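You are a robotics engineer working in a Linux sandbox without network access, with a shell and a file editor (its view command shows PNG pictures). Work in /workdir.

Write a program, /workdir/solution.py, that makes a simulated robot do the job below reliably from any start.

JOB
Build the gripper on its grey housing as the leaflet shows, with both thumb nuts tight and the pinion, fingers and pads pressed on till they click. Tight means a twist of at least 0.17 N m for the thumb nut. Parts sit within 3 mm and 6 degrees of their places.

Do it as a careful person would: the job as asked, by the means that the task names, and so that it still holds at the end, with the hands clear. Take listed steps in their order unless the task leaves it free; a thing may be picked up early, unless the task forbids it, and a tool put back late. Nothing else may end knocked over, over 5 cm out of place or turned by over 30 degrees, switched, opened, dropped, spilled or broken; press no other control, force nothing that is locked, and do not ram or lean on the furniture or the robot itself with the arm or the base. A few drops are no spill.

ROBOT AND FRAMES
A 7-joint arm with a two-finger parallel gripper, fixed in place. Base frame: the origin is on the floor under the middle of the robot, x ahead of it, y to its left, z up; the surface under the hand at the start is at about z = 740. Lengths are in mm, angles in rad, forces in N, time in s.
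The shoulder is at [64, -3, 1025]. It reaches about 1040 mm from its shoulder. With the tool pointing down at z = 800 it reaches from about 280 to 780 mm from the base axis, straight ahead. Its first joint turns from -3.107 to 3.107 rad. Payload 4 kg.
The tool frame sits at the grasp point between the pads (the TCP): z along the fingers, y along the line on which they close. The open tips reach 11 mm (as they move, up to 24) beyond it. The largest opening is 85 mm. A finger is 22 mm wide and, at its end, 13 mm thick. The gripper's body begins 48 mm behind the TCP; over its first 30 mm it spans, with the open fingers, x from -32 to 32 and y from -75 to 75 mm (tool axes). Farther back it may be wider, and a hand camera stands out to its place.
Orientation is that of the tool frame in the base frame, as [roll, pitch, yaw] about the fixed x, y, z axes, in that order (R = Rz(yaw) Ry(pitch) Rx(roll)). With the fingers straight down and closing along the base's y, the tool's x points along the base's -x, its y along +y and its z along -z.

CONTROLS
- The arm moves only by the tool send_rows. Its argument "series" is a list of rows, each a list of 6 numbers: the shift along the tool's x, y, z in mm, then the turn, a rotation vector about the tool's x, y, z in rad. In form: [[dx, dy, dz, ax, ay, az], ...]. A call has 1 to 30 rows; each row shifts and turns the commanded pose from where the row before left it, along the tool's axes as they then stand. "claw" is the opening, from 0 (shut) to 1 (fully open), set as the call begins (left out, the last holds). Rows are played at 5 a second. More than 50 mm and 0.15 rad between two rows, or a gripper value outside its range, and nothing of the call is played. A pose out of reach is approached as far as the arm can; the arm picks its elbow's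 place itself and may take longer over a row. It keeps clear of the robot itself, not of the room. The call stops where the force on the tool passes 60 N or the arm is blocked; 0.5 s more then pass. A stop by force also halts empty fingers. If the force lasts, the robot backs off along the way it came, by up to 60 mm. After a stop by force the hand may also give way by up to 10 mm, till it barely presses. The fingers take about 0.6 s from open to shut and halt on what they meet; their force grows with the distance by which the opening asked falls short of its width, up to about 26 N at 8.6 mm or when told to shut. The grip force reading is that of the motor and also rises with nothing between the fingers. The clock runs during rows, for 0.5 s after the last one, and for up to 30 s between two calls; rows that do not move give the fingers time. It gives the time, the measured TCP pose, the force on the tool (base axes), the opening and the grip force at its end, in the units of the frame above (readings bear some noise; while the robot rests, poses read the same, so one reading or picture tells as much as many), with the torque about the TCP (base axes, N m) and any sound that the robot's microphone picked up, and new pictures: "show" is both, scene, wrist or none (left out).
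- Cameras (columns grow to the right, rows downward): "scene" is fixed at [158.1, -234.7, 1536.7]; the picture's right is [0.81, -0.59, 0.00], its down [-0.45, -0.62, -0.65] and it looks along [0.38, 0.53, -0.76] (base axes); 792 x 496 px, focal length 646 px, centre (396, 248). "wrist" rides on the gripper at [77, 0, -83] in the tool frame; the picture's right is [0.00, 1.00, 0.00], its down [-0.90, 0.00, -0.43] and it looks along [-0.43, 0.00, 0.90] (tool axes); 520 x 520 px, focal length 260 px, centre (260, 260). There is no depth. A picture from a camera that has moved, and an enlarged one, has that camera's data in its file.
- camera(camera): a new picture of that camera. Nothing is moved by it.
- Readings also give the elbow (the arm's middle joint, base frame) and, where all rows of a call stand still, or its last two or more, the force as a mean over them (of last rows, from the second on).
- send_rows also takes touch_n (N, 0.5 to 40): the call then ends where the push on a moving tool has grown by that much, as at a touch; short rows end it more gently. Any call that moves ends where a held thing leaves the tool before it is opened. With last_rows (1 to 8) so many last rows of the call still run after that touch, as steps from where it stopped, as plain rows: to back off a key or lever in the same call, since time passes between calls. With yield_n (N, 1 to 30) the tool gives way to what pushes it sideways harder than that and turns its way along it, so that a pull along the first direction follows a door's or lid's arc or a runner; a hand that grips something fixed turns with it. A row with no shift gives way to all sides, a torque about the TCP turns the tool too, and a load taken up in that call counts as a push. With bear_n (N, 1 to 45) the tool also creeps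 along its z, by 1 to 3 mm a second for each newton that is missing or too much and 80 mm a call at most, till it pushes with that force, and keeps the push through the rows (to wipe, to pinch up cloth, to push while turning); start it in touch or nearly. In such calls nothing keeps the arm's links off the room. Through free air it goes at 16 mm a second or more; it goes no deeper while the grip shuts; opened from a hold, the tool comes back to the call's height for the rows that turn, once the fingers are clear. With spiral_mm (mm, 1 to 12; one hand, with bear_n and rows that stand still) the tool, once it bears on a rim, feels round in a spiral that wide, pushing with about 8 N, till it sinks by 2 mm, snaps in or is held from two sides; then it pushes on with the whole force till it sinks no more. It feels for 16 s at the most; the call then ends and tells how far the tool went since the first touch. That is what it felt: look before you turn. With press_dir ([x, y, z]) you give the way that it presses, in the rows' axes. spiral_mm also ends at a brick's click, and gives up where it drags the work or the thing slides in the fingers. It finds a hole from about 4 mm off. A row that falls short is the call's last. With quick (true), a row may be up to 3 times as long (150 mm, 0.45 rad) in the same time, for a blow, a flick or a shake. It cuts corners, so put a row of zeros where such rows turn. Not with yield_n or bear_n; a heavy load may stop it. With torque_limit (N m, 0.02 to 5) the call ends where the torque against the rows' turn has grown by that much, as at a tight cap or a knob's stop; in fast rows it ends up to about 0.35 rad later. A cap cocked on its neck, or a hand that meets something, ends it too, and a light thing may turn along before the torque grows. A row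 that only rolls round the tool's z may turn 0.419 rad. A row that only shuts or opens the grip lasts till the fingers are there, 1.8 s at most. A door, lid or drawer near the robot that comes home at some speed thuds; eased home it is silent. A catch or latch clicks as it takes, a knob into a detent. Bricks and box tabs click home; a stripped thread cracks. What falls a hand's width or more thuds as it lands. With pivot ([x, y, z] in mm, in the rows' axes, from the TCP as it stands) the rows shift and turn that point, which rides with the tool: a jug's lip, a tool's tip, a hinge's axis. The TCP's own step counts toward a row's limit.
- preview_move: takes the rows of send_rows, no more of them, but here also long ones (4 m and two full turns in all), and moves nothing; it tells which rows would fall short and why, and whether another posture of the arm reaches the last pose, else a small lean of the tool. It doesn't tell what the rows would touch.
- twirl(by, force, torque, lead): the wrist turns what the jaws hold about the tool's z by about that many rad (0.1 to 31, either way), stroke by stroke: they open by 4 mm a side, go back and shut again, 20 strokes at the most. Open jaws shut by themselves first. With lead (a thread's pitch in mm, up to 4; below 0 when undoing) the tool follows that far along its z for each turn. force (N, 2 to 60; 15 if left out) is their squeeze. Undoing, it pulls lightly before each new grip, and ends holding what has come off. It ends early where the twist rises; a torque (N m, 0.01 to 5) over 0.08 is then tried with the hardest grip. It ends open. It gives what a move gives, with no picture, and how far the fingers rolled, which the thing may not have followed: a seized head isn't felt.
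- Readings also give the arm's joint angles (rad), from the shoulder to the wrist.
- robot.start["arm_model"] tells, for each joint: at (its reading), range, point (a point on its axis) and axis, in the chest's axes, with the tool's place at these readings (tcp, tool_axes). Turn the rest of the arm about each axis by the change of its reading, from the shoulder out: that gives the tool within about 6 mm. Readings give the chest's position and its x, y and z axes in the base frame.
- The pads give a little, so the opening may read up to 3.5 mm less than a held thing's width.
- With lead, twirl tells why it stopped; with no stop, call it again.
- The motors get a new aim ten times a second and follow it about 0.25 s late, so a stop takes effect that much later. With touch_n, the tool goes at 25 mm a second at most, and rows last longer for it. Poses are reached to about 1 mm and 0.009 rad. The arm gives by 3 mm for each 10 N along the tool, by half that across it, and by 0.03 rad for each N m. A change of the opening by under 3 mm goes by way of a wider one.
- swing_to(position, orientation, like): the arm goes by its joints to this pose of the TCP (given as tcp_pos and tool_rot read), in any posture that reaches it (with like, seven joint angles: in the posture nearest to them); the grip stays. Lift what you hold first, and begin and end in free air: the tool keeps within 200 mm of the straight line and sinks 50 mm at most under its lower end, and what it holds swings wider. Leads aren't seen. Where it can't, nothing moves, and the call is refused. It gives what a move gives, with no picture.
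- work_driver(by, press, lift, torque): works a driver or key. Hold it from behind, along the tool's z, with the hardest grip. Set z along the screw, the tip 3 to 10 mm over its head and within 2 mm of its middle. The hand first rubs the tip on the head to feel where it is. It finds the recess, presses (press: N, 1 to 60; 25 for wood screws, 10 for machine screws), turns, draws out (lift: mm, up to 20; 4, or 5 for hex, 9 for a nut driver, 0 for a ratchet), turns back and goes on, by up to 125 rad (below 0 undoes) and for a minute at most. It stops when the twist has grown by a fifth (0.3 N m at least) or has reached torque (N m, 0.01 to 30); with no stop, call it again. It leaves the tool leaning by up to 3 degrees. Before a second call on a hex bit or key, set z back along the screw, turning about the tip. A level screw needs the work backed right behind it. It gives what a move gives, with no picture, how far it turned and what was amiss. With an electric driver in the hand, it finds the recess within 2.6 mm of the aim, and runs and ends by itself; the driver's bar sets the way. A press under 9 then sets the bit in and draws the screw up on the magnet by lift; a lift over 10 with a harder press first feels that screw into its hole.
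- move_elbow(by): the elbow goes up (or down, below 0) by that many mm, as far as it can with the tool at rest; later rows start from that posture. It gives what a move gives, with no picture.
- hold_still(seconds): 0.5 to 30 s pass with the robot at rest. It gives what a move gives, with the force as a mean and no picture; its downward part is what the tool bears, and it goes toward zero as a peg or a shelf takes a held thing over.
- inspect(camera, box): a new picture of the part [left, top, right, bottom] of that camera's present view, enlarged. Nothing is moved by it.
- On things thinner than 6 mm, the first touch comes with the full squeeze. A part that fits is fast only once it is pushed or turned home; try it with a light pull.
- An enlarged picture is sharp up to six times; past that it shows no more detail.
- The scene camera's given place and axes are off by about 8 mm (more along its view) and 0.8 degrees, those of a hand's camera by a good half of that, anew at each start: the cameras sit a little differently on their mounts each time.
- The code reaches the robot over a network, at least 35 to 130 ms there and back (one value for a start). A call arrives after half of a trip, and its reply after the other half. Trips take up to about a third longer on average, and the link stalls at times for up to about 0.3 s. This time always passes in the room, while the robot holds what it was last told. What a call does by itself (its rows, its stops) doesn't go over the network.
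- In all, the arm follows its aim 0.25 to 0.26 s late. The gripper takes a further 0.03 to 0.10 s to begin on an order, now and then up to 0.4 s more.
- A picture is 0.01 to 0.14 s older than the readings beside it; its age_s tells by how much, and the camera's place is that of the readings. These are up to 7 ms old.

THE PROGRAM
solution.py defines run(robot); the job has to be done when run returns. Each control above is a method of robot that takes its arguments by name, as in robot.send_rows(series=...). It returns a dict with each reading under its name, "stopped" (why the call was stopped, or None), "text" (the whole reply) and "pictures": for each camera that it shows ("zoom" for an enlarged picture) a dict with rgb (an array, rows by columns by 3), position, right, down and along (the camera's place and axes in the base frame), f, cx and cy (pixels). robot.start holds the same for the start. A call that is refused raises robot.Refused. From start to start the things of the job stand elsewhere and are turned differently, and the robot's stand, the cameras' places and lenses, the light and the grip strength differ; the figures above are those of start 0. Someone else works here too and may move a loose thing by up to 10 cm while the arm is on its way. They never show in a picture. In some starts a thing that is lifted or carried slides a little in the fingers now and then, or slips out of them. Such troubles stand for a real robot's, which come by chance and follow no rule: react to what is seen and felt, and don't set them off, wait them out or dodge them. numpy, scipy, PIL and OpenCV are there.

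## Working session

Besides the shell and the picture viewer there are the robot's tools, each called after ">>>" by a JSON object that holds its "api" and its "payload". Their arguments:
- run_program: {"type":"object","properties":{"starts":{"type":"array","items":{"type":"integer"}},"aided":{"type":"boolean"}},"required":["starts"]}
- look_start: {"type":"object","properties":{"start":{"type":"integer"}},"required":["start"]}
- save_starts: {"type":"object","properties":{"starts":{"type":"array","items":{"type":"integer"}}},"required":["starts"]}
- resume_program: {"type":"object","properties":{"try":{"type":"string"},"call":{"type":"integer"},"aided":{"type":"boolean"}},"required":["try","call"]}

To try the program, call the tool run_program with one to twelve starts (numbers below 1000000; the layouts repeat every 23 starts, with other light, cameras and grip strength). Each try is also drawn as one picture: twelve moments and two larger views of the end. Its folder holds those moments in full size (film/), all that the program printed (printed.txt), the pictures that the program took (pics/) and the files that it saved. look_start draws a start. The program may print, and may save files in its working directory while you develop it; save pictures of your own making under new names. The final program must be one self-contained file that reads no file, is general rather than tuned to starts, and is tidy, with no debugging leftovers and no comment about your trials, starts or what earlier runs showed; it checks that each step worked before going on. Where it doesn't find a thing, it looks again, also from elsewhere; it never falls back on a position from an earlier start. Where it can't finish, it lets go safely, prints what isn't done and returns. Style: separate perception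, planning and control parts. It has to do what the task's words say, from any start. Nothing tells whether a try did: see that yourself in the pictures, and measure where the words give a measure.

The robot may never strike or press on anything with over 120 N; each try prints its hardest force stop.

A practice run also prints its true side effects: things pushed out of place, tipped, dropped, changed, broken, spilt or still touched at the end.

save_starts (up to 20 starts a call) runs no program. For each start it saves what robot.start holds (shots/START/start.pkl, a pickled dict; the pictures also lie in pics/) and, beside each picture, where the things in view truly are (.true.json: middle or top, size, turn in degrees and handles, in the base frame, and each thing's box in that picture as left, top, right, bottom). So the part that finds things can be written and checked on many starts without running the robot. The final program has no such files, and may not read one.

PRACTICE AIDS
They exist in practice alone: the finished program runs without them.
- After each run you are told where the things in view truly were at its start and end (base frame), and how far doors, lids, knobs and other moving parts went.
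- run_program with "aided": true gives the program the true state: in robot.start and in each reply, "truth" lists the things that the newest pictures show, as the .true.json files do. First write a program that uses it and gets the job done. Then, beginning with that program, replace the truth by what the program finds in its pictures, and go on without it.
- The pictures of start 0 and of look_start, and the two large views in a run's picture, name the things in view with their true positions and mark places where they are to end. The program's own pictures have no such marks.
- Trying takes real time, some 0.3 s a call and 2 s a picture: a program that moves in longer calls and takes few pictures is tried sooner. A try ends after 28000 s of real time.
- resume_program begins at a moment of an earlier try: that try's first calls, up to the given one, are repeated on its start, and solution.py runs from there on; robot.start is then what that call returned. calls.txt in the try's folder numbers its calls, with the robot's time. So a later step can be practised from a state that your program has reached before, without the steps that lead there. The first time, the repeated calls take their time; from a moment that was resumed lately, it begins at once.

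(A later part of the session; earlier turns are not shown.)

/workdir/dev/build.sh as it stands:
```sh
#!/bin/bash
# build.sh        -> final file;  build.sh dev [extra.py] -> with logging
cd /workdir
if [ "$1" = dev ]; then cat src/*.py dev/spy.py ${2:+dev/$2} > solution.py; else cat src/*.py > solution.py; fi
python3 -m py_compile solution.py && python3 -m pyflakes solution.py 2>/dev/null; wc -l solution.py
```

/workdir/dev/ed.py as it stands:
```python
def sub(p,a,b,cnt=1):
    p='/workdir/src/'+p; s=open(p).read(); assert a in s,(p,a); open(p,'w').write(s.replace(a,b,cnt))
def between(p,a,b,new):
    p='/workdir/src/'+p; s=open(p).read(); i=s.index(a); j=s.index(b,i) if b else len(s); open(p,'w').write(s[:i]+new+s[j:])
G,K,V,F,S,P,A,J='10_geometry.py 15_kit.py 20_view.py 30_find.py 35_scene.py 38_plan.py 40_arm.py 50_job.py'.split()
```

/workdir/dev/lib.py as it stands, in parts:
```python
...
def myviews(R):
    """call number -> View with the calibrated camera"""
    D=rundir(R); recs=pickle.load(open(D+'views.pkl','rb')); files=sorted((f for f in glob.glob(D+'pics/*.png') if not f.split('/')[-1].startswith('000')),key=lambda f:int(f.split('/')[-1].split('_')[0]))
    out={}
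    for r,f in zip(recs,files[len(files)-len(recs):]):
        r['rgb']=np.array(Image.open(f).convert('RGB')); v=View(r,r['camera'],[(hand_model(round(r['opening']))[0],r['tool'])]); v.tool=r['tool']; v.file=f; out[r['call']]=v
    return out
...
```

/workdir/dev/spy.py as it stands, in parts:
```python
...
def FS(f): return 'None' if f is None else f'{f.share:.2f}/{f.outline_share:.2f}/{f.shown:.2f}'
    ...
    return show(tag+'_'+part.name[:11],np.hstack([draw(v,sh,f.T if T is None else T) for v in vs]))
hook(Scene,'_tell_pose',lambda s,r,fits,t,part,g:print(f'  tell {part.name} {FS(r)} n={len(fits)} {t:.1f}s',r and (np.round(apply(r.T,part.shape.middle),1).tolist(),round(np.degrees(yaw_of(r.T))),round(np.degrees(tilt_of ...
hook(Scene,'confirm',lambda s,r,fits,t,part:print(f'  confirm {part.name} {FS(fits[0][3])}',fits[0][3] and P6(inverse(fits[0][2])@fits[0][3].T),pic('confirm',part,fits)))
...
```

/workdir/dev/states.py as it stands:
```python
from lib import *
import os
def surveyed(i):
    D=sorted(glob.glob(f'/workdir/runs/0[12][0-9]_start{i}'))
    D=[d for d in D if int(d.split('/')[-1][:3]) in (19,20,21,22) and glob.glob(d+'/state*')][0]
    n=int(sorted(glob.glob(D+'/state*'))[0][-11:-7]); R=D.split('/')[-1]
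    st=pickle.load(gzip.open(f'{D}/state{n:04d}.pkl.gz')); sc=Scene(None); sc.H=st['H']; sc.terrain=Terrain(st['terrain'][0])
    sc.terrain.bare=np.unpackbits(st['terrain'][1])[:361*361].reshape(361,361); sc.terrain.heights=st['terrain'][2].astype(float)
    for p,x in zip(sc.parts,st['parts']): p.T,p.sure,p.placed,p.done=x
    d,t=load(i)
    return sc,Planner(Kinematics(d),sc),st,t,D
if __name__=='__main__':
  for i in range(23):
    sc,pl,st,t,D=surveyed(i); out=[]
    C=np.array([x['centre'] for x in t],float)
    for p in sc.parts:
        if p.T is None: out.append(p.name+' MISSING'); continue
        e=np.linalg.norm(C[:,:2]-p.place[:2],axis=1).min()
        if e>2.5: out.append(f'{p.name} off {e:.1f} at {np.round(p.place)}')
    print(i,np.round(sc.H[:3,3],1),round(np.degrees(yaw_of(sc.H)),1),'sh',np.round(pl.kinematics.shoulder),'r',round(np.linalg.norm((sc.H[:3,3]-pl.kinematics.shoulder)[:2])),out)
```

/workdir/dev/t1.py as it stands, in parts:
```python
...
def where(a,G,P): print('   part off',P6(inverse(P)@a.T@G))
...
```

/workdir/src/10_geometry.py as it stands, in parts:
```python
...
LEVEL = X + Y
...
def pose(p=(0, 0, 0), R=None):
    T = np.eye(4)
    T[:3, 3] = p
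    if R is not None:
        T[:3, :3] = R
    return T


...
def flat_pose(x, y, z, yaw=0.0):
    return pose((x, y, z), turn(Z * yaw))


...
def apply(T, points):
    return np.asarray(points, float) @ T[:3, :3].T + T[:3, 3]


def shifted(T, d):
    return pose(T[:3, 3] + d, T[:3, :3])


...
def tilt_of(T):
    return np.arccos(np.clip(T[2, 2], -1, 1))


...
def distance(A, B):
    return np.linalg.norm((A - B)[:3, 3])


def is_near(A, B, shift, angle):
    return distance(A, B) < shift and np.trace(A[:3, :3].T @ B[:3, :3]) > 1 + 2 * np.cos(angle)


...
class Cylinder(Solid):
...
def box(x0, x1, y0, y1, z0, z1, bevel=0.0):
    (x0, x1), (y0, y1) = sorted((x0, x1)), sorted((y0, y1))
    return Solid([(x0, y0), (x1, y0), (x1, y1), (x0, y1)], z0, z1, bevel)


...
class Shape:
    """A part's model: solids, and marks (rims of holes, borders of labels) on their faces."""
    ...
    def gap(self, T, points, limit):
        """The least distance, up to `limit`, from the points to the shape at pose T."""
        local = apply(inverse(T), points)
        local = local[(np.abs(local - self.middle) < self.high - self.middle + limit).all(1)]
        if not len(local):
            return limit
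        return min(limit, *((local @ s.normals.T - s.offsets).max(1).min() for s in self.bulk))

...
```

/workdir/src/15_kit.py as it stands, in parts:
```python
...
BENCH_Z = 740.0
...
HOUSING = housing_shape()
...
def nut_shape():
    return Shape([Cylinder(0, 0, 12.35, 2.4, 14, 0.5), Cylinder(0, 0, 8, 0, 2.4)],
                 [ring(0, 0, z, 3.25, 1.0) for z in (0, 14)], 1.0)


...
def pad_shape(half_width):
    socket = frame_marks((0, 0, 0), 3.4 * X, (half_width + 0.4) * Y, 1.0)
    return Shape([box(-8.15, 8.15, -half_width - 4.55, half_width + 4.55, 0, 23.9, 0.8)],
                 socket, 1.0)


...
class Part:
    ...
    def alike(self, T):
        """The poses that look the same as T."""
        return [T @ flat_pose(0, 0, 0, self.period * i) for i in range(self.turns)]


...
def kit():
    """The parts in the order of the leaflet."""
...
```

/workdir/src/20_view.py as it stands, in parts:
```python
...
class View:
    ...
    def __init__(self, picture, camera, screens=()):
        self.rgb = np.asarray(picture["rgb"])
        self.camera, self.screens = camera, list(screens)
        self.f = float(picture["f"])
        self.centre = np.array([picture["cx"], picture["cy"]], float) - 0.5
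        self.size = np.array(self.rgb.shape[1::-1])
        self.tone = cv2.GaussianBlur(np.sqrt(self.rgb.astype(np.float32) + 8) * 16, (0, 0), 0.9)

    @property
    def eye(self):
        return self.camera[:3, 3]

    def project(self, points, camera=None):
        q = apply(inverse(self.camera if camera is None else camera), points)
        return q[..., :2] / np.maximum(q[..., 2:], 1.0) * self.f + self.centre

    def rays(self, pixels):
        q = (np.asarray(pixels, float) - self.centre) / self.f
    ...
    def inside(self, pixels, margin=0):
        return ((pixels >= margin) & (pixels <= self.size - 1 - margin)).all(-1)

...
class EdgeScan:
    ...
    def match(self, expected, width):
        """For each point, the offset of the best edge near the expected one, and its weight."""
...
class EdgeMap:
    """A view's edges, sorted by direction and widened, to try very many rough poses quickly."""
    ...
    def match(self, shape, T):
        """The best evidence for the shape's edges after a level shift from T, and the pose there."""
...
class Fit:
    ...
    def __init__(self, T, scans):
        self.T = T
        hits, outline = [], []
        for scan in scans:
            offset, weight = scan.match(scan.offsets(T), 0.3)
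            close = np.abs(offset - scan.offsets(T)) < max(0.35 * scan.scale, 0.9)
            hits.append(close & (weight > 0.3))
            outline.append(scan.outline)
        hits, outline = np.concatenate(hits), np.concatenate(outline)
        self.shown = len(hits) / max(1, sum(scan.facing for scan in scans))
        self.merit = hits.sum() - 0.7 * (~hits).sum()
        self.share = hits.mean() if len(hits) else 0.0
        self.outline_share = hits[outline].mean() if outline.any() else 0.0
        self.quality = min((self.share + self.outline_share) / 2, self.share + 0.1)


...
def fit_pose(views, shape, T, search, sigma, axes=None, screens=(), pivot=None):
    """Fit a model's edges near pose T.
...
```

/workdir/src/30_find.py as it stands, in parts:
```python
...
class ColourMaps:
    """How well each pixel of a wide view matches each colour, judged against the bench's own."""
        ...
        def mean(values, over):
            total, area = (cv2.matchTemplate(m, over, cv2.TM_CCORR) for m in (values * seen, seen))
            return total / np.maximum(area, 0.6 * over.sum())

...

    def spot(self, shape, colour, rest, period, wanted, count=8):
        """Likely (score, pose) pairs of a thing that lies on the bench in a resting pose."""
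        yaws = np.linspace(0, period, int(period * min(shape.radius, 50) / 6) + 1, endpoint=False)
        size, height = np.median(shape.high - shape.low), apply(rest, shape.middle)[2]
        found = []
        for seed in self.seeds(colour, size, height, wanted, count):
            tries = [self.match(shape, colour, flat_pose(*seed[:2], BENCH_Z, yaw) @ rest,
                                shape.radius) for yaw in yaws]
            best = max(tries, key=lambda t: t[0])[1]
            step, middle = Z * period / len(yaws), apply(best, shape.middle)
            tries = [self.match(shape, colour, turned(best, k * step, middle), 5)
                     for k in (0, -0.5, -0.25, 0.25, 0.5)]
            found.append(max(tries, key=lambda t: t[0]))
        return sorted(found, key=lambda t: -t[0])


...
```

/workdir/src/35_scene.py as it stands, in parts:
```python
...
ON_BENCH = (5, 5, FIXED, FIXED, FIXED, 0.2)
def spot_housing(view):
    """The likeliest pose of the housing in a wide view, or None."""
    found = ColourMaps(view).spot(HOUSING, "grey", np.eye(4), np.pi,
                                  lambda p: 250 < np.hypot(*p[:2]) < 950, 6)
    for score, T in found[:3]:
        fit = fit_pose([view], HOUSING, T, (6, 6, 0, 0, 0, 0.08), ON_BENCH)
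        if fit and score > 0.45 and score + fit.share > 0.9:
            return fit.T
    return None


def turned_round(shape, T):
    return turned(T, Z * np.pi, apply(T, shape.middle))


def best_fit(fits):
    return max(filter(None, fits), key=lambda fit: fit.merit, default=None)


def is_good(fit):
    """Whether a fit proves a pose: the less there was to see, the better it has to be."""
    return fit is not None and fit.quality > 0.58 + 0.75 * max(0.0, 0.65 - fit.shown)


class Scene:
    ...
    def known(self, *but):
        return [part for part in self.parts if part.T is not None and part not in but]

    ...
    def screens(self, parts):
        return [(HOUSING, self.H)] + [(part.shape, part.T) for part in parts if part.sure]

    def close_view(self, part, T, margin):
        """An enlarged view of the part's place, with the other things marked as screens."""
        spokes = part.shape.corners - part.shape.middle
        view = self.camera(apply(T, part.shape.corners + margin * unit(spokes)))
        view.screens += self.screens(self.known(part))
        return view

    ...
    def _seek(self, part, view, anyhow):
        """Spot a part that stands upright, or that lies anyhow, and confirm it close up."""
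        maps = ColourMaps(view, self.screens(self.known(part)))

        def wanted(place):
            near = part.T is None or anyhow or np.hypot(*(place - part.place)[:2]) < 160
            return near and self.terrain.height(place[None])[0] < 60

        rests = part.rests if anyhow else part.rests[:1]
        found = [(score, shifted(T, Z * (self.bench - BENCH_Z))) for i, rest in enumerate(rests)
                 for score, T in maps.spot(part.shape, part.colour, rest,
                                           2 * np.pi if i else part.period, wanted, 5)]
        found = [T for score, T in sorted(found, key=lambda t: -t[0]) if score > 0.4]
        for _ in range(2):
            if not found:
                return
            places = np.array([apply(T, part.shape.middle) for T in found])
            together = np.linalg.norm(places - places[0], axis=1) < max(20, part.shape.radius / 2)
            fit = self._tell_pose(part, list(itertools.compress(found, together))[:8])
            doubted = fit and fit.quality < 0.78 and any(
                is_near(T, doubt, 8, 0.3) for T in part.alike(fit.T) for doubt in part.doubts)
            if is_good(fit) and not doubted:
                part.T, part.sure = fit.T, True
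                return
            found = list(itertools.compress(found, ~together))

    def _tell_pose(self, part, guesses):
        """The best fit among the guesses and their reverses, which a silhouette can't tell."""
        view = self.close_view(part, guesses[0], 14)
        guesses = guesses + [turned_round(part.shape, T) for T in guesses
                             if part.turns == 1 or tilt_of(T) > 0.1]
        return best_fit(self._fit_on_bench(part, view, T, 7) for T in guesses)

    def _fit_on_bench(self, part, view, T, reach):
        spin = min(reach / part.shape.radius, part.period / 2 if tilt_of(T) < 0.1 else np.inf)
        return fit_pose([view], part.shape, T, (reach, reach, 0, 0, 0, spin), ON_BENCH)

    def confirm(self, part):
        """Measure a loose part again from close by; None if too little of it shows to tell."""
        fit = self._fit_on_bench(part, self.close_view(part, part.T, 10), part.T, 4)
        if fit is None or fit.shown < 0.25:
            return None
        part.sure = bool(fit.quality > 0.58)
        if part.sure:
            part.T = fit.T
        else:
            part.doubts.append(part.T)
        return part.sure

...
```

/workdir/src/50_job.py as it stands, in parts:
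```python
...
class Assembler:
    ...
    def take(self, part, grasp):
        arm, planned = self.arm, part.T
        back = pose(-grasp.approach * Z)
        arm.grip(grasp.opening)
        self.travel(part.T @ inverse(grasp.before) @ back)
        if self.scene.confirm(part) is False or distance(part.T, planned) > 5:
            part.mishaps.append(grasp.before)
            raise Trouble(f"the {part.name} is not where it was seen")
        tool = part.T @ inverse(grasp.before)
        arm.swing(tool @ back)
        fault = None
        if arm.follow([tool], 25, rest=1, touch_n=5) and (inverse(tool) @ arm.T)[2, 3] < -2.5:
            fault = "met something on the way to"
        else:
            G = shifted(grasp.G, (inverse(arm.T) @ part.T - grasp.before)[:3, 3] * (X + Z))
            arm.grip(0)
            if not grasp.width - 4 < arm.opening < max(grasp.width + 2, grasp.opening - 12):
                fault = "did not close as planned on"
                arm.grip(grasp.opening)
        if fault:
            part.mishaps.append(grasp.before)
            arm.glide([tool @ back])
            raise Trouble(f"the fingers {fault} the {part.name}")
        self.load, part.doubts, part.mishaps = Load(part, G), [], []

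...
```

```bash
cd /workdir/dev && python3 - <<'E'
from ed import *
sub(K,"Cylinder(0, 0, 12.35, 2.4, 14, 0.5), Cylinder(0, 0, 8, 0, 2.4)","Cylinder(0, 0, 12.5, 4, 14, 0.5), Cylinder(0, 0, 8, 0, 4)")
E
cat > tn4.py <<'E'
from states import *
from collections import defaultdict
data=defaultdict(list)
for i in (0,4,8,19,6,18,5,17,7,10,11,13,14,21,16,20,12,15):
    sc,pl,st,t,D=surveyed(i); vs=myviews(D.split('/')[-1])
    for k,part in enumerate(sc.parts):
        if part.T is None: continue
        for v in [v for n,v in vs.items() if v.f>600 and v.inside(v.project(apply(part.T,part.shape.corners)),3).all() and n>20][:2]: data[k].append((v,part.T,sc.screens(sc.known(part))))
def ev(k,sh,tag=''):
    fs=[fit_pose([v],sh,T,(1,1,0,0,0,0),ON_BENCH,screens=s) for v,T,s in data[k]]
    q=np.array([[f.share,f.outline_share,f.quality] for f in fs if f and f.shown>.5])
    print(k,tag,len(q),q.mean(0).round(3),np.sort(q[:,2])[:4].round(2),flush=True)
def pad(a,b,h,bev,s): return lambda hw: Shape([box(-a,a,-hw-b,hw+b,0,h,bev)],[],1.0)
for k,p in enumerate(kit()): ev(k,p.shape,p.name)
for a in ((8.15,4.55,23.9,.8),(8.15,4.55,23.9,.4),(8.15,4.55,23.9,1.2),(8.4,4.55,23.9,.8),(7.9,4.55,23.9,.8),(8.15,4.3,23.9,.8),(8.15,4.8,23.9,.8),(8.15,4.55,23.5,.8),(8.15,4.55,24.3,.8)):
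    ev(10,pad(*a,0)(9),a); ev(9,pad(*a,0)(11),a)
E
python3 tn4.py
```

```text
0 servo 23 [0.793 0.918 0.842] [0.4  0.74 0.77 0.77]
1 pinion 20 [0.792 0.804 0.798] [0.69 0.73 0.74 0.76]
2 blue rack 17 [0.771 0.788 0.78 ] [0.62 0.65 0.69 0.69]
3 red rack 18 [0.698 0.772 0.735] [0.07 0.67 0.68 0.69]/workdir/dev/tn4.py:12: RuntimeWarning: Mean of empty slice.
  print(k,tag,len(q),q.mean(0).round(3),np.sort(q[:,2])[:4].round(2),flush=True)
numpy/_core/_methods.py:144: RuntimeWarning: invalid value encountered in scalar divide
  ret = ret.dtype.type(ret / rcount)
Traceback (most recent call last):
  File "/workdir/dev/tn4.py", line 14, in <module>
    for k,p in enumerate(kit()): ev(k,p.shape,p.name)
                                 ~~^^^^^^^^^^^^^^^^^^
  File "/workdir/dev/tn4.py", line 12, in ev
    print(k,tag,len(q),q.mean(0).round(3),np.sort(q[:,2])[:4].round(2),flush=True)
                                                  ~^^^^^
IndexError: too many indices for array: array is 1-dimensional, but 2 were indexed
```

```bash
cd /workdir/dev && sed -i 's/for k,p in enumerate(kit()): ev(k,p.shape,p.name)/for k,p in list(enumerate(kit()))[5:]: ev(k,p.shape,p.name)/' tn4.py && python3 tn4.py 2>&1 | tail -26
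```

```text
5 thumb nut at the blue end 25 [0.919 0.901 0.91 ] [0.72 0.82 0.85 0.85]
6 thumb nut at the red end 24 [0.871 0.878 0.872] [0.67 0.67 0.72 0.72]
7 blue finger 18 [0.76  0.89  0.822] [0.69 0.71 0.72 0.75]
8 red finger 21 [0.748 0.882 0.814] [0.7  0.71 0.72 0.77]
9 sensor pad 21 [0.8   0.896 0.841] [0.39 0.71 0.71 0.79]
10 rubber pad 27 [0.758 0.814 0.785] [0.41 0.6  0.65 0.67]
10 (8.15, 4.55, 23.9, 0.8) 27 [0.758 0.814 0.785] [0.41 0.6  0.65 0.67]
9 (8.15, 4.55, 23.9, 0.8) 21 [0.8   0.896 0.841] [0.39 0.71 0.71 0.79]
10 (8.15, 4.55, 23.9, 0.4) 27 [0.623 0.601 0.612] [0.48 0.48 0.49 0.49]
9 (8.15, 4.55, 23.9, 0.4) 21 [0.689 0.712 0.699] [0.34 0.48 0.57 0.63]
10 (8.15, 4.55, 23.9, 1.2) 27 [0.816 0.896 0.854] [0.57 0.61 0.68 0.74]
9 (8.15, 4.55, 23.9, 1.2) 21 [0.802 0.898 0.846] [0.39 0.68 0.71 0.75]
10 (8.4, 4.55, 23.9, 0.8) 27 [0.622 0.595 0.608] [0.45 0.51 0.53 0.53]
9 (8.4, 4.55, 23.9, 0.8) 21 [0.691 0.713 0.702] [0.32 0.51 0.53 0.57]
10 (7.9, 4.55, 23.9, 0.8) 27 [0.795 0.879 0.837] [0.59 0.63 0.65 0.77]
9 (7.9, 4.55, 23.9, 0.8) 21 [0.806 0.891 0.845] [0.36 0.45 0.7  0.73]
10 (8.15, 4.3, 23.9, 0.8) 27 [0.78  0.818 0.799] [0.53 0.7  0.71 0.72]
9 (8.15, 4.3, 23.9, 0.8) 21 [0.742 0.82  0.776] [0.4  0.6  0.67 0.67]
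10 (8.15, 4.8, 23.9, 0.8) 27 [0.646 0.673 0.659] [0.44 0.5  0.55 0.55]
9 (8.15, 4.8, 23.9, 0.8) 21 [0.722 0.778 0.75 ] [0.39 0.59 0.64 0.67]
10 (8.15, 4.55, 23.5, 0.8) 27 [0.737 0.838 0.781] [0.42 0.57 0.61 0.66]
9 (8.15, 4.55, 23.5, 0.8) 21 [0.815 0.907 0.856] [0.39 0.71 0.77 0.8 ]
10 (8.15, 4.55, 24.3, 0.8) 27 [0.7   0.696 0.698] [0.45 0.46 0.56 0.56]
9 (8.15, 4.55, 24.3, 0.8) 21 [0.737 0.79  0.761] [0.33 0.64 0.66 0.67]
```

```bash
cd /workdir/dev && sed -i '/^for k,p in list/,$d' tn4.py && cat >> tn4.py <<'E'
for a in ((8.0,4.5,23.8,1.0),(8.0,4.5,23.9,.8),(8.05,4.5,23.8,1.0),(8.1,4.55,23.8,1.2)):
    ev(10,pad(*a,0)(9),a); ev(9,pad(*a,0)(11),a)
E
python3 tn4.py 2>&1 | tail -8
```

```text
10 (8.0, 4.5, 23.8, 1.0) 27 [0.77  0.859 0.814] [0.5  0.6  0.6  0.71]
9 (8.0, 4.5, 23.8, 1.0) 21 [0.803 0.863 0.833] [0.41 0.42 0.68 0.69]
10 (8.0, 4.5, 23.9, 0.8) 27 [0.82  0.908 0.863] [0.54 0.56 0.58 0.82]
9 (8.0, 4.5, 23.9, 0.8) 21 [0.826 0.914 0.869] [0.44 0.46 0.81 0.84]
10 (8.05, 4.5, 23.8, 1.0) 27 [0.801 0.893 0.845] [0.47 0.61 0.63 0.74]
9 (8.05, 4.5, 23.8, 1.0) 21 [0.814 0.903 0.857] [0.42 0.7  0.71 0.76]
10 (8.1, 4.55, 23.8, 1.2) 27 [0.779 0.852 0.814] [0.5  0.53 0.55 0.73]
9 (8.1, 4.55, 23.8, 1.2) 21 [0.788 0.869 0.827] [0.39 0.68 0.7  0.73]
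```

```bash
cd /workdir/dev && python3 - <<'E'
from ed import *
sub(K,"box(-8.15, 8.15, -half_width - 4.55, half_width + 4.55, 0, 23.9, 0.8)","box(-8, 8, -half_width - 4.5, half_width + 4.5, 0, 23.9, 0.8)")
sub(V,"self.merit = hits.sum() - 0.7 * (~hits).sum()","self.merit = (1 + outline) @ np.where(hits, 1, -0.7)")
sub(S,"fit = self._tell_pose(part, list(itertools.compress(found, together))[:8])","fit = self._tell_pose(part, list(itertools.compress(found, together))[:4], rests)")
between(S,"    def _tell_pose","    def _fit_on_bench",'''    def _tell_pose(self, part, guesses, rests):
        """The best fit among the guesses and their reverses, else among all poses near them."""
        view = self.close_view(part, guesses[0], 22)
        place = apply(guesses[0], part.shape.middle)
        guesses = guesses + [turned_round(part.shape, T) for T in guesses
                             if part.turns == 1 or tilt_of(T) > 0.1]
        fits = [self._fit_on_bench(part, view, T, 7) for T in guesses]
        if len(rests) > 1 or not any(fit and fit.quality > 0.7 for fit in fits):
            edges = EdgeMap(view, place)
            for rest in rests:
                tries = [edges.match(part.shape, flat_pose(*place[:2], self.bench, yaw) @ rest)
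                         for yaw in part.headings(rest)]
                fits += [self._fit_on_bench(part, view, T, 3) for T in ranked(tries)[:2]]
        return best_fit(fit for fit in fits if fit and self.is_possible(part, fit.T))

    def is_possible(self, part, T):
        """Whether the part would have room at that pose."""
        points = apply(T, part.points)
        return all(shape.gap(P, points, 0) > -3 for shape, P in self.screens(self.known(part)))

''')
sub(S,'''def best_fit(fits):''','''def ranked(tries):
    """The poses of (score, pose) pairs, the best first."""
    return [T for _, T in sorted(tries, key=lambda t: -t[0])]


def best_fit(fits):''')
sub(S,'''        found = [(score, shifted(T, Z * (self.bench - BENCH_Z))) for i, rest in enumerate(rests)
                 for score, T in maps.spot(part.shape, part.colour, rest,
                                           2 * np.pi if i else part.period, wanted, 5)]
        found = [T for score, T in sorted(found, key=lambda t: -t[0]) if score > 0.4]
''','''        found = ranked((score, shifted(T, Z * (self.bench - BENCH_Z))) for rest in rests
                       for score, T in maps.spot(part.shape, part.colour, rest,
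                                                 part.headings(rest), wanted, 5) if score > 0.4)
''')
sub(F,'''    def spot(self, shape, colour, rest, period, wanted, count=8):
        """Likely (score, pose) pairs of a thing that lies on the bench in a resting pose."""
        yaws = np.linspace(0, period, int(period * min(shape.radius, 50) / 6) + 1, endpoint=False)
''','''    def spot(self, shape, colour, rest, yaws, wanted, count):
        """Likely (score, pose) pairs of a thing that lies on the bench in a resting pose."""
''')
sub(F,'''            best = max(tries, key=lambda t: t[0])[1]
            step, middle = Z * period / len(yaws), apply(best, shape.middle)
''','''            best = max(tries, key=lambda t: t[0])[1]
            step, middle = Z * 6 / shape.radius, apply(best, shape.middle)
''')
sub(S,'''    found = ColourMaps(view).spot(HOUSING, "grey", np.eye(4), np.pi,
''','''    found = ColourMaps(view).spot(HOUSING, "grey", np.eye(4), np.arange(0, np.pi, 0.105),
''')
sub(K,'''    @property
    def place(self):''','''    def headings(self, rest):
        """Yaws to try for a resting pose, so close that the part's rim steps by a few mm."""
        period = self.period if tilt_of(rest) < 0.1 else 2 * np.pi
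        return np.linspace(0, period, int(period * min(self.shape.radius, 70) / 6) + 1, False)

    @property
    def place(self):''')
E
sed -i "s/hook(Scene,'_tell_pose',lambda s,r,fits,t,part,g:/hook(Scene,'_tell_pose',lambda s,r,fits,t,part,*g:/" spy.py
cat > te2.py <<'E'
from states import *
from multiprocessing import Pool
def one(i):
    sc,pl,st,t,D=surveyed(i); vs=myviews(D.split('/')[-1]); out=[]; rng=np.random.default_rng(i); N=0; tt=0
    last=int(sorted(glob.glob(D+'/state*'))[0][-11:-7])
    for part in sc.parts:
        if part.T is None or part.shape.radius>40: continue
        c=part.place
        cand=[v for n,v in vs.items() if n<=last and v.f>400 and v.inside(v.project(apply(part.T,part.shape.corners)),3).all() and np.linalg.norm(v.project(c)-260)<110 and n>20]
        for v in cand[:1]:
            sc.camera=lambda p:v; t0=time.time()
            f=sc._tell_pose(part,[shifted(part.T@flat_pose(0,0,0,1),rng.uniform(-13,13,3)*LEVEL)],part.rests); N+=1; tt=max(tt,time.time()-t0)
            ok=f and any(is_near(T,part.T,2.5,.1 if part.turns<3 else 1) for T in part.alike(f.T))
            if not f: out.append(part.name+' none')
            elif not ok or not is_good(f): out.append(f'{part.name[:12]} ok={ok} {FS(f)} tilt {np.degrees(tilt_of(f.T)):.0f} d={np.linalg.norm(apply(f.T,part.shape.middle)-c):.1f} true {FS(sc._fit_on_bench(part,v,part.T,1))}')
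    return i,N,round(tt,1),out
if __name__=='__main__':
    with Pool(2) as p:
        for r in p.imap(one,range(23)):
            if r[3]: print(*r,flush=True)
E
OMP_NUM_THREADS=1 python3 te2.py
```

```text
10 6 2.6 ['rubber pad ok=True 0.55/0.55/1.00 tilt 0 d=0.7 true 0.57/0.55/1.00']
16 5 2.6 ['rubber pad ok=False 0.72/0.90/0.58 tilt 90 d=1.8 true 0.60/0.64/0.64']
18 6 2.6 ['servo none', 'sensor pad ok=False 0.76/0.95/0.81 tilt 90 d=4.6 true 0.45/0.44/0.96']
```

```bash
cd /workdir/dev && python3 - <<'E'
from ed import *
between(S,"    def _tell_pose","    def is_possible",'''    def _tell_pose(self, part, guesses, rests):
        """The best fit among the guesses and their reverses, else among all poses near them."""
        view = self.close_view(part, guesses[0], 22)
        guesses = guesses + [turned_round(part.shape, T) for T in guesses
                             if part.turns == 1 or tilt_of(T) > 0.1]
        fits = [self._fit_on_bench(part, view, T, 7) for T in guesses]
        fits = [fit for fit in fits if fit and self.is_possible(part, fit.T)]
        if len(rests) > 1 or not any(fit.quality > 0.7 for fit in fits):
            fits.append(self._sweep(part, view, apply(guesses[0], part.shape.middle), rests))
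        return best_fit(fits)

    def _sweep(self, part, view, place, rests):
        """The best fit of the part near a place, in any of the resting poses and any heading."""
        edges, fits = EdgeMap(view, place), []
        for rest in rests:
            tries = [edges.match(part.shape, flat_pose(*place[:2], self.bench, yaw) @ rest)
                     for yaw in part.headings(rest)]
            fits += [self._fit_on_bench(part, view, T, 3) for T in ranked(tries)[:2]]
        return best_fit(fit for fit in fits if fit and self.is_possible(part, fit.T))

''')
sub(S,'''        fit = self._fit_on_bench(part, self.close_view(part, part.T, 10), part.T, 4)
        if fit is None or fit.shown < 0.25:
            return None
''','''        view = self.close_view(part, part.T, 12)
        fit = self._fit_on_bench(part, view, part.T, 4)
        if fit is None or fit.shown < 0.25:
            return None
        other = fit.quality < 0.72 and self._sweep(part, view, part.place, part.rests)
        if other and is_good(other) and other.quality > fit.quality + 0.15:
            fit = other
''')
sub(J,'''        if self.scene.confirm(part) is False or distance(part.T, planned) > 5:''','''        if self.scene.confirm(part) is False or not is_near(part.T, planned, 5, 0.35):''')
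E
cd .. && dev/build.sh dev
```

```text
2104 solution.py
```

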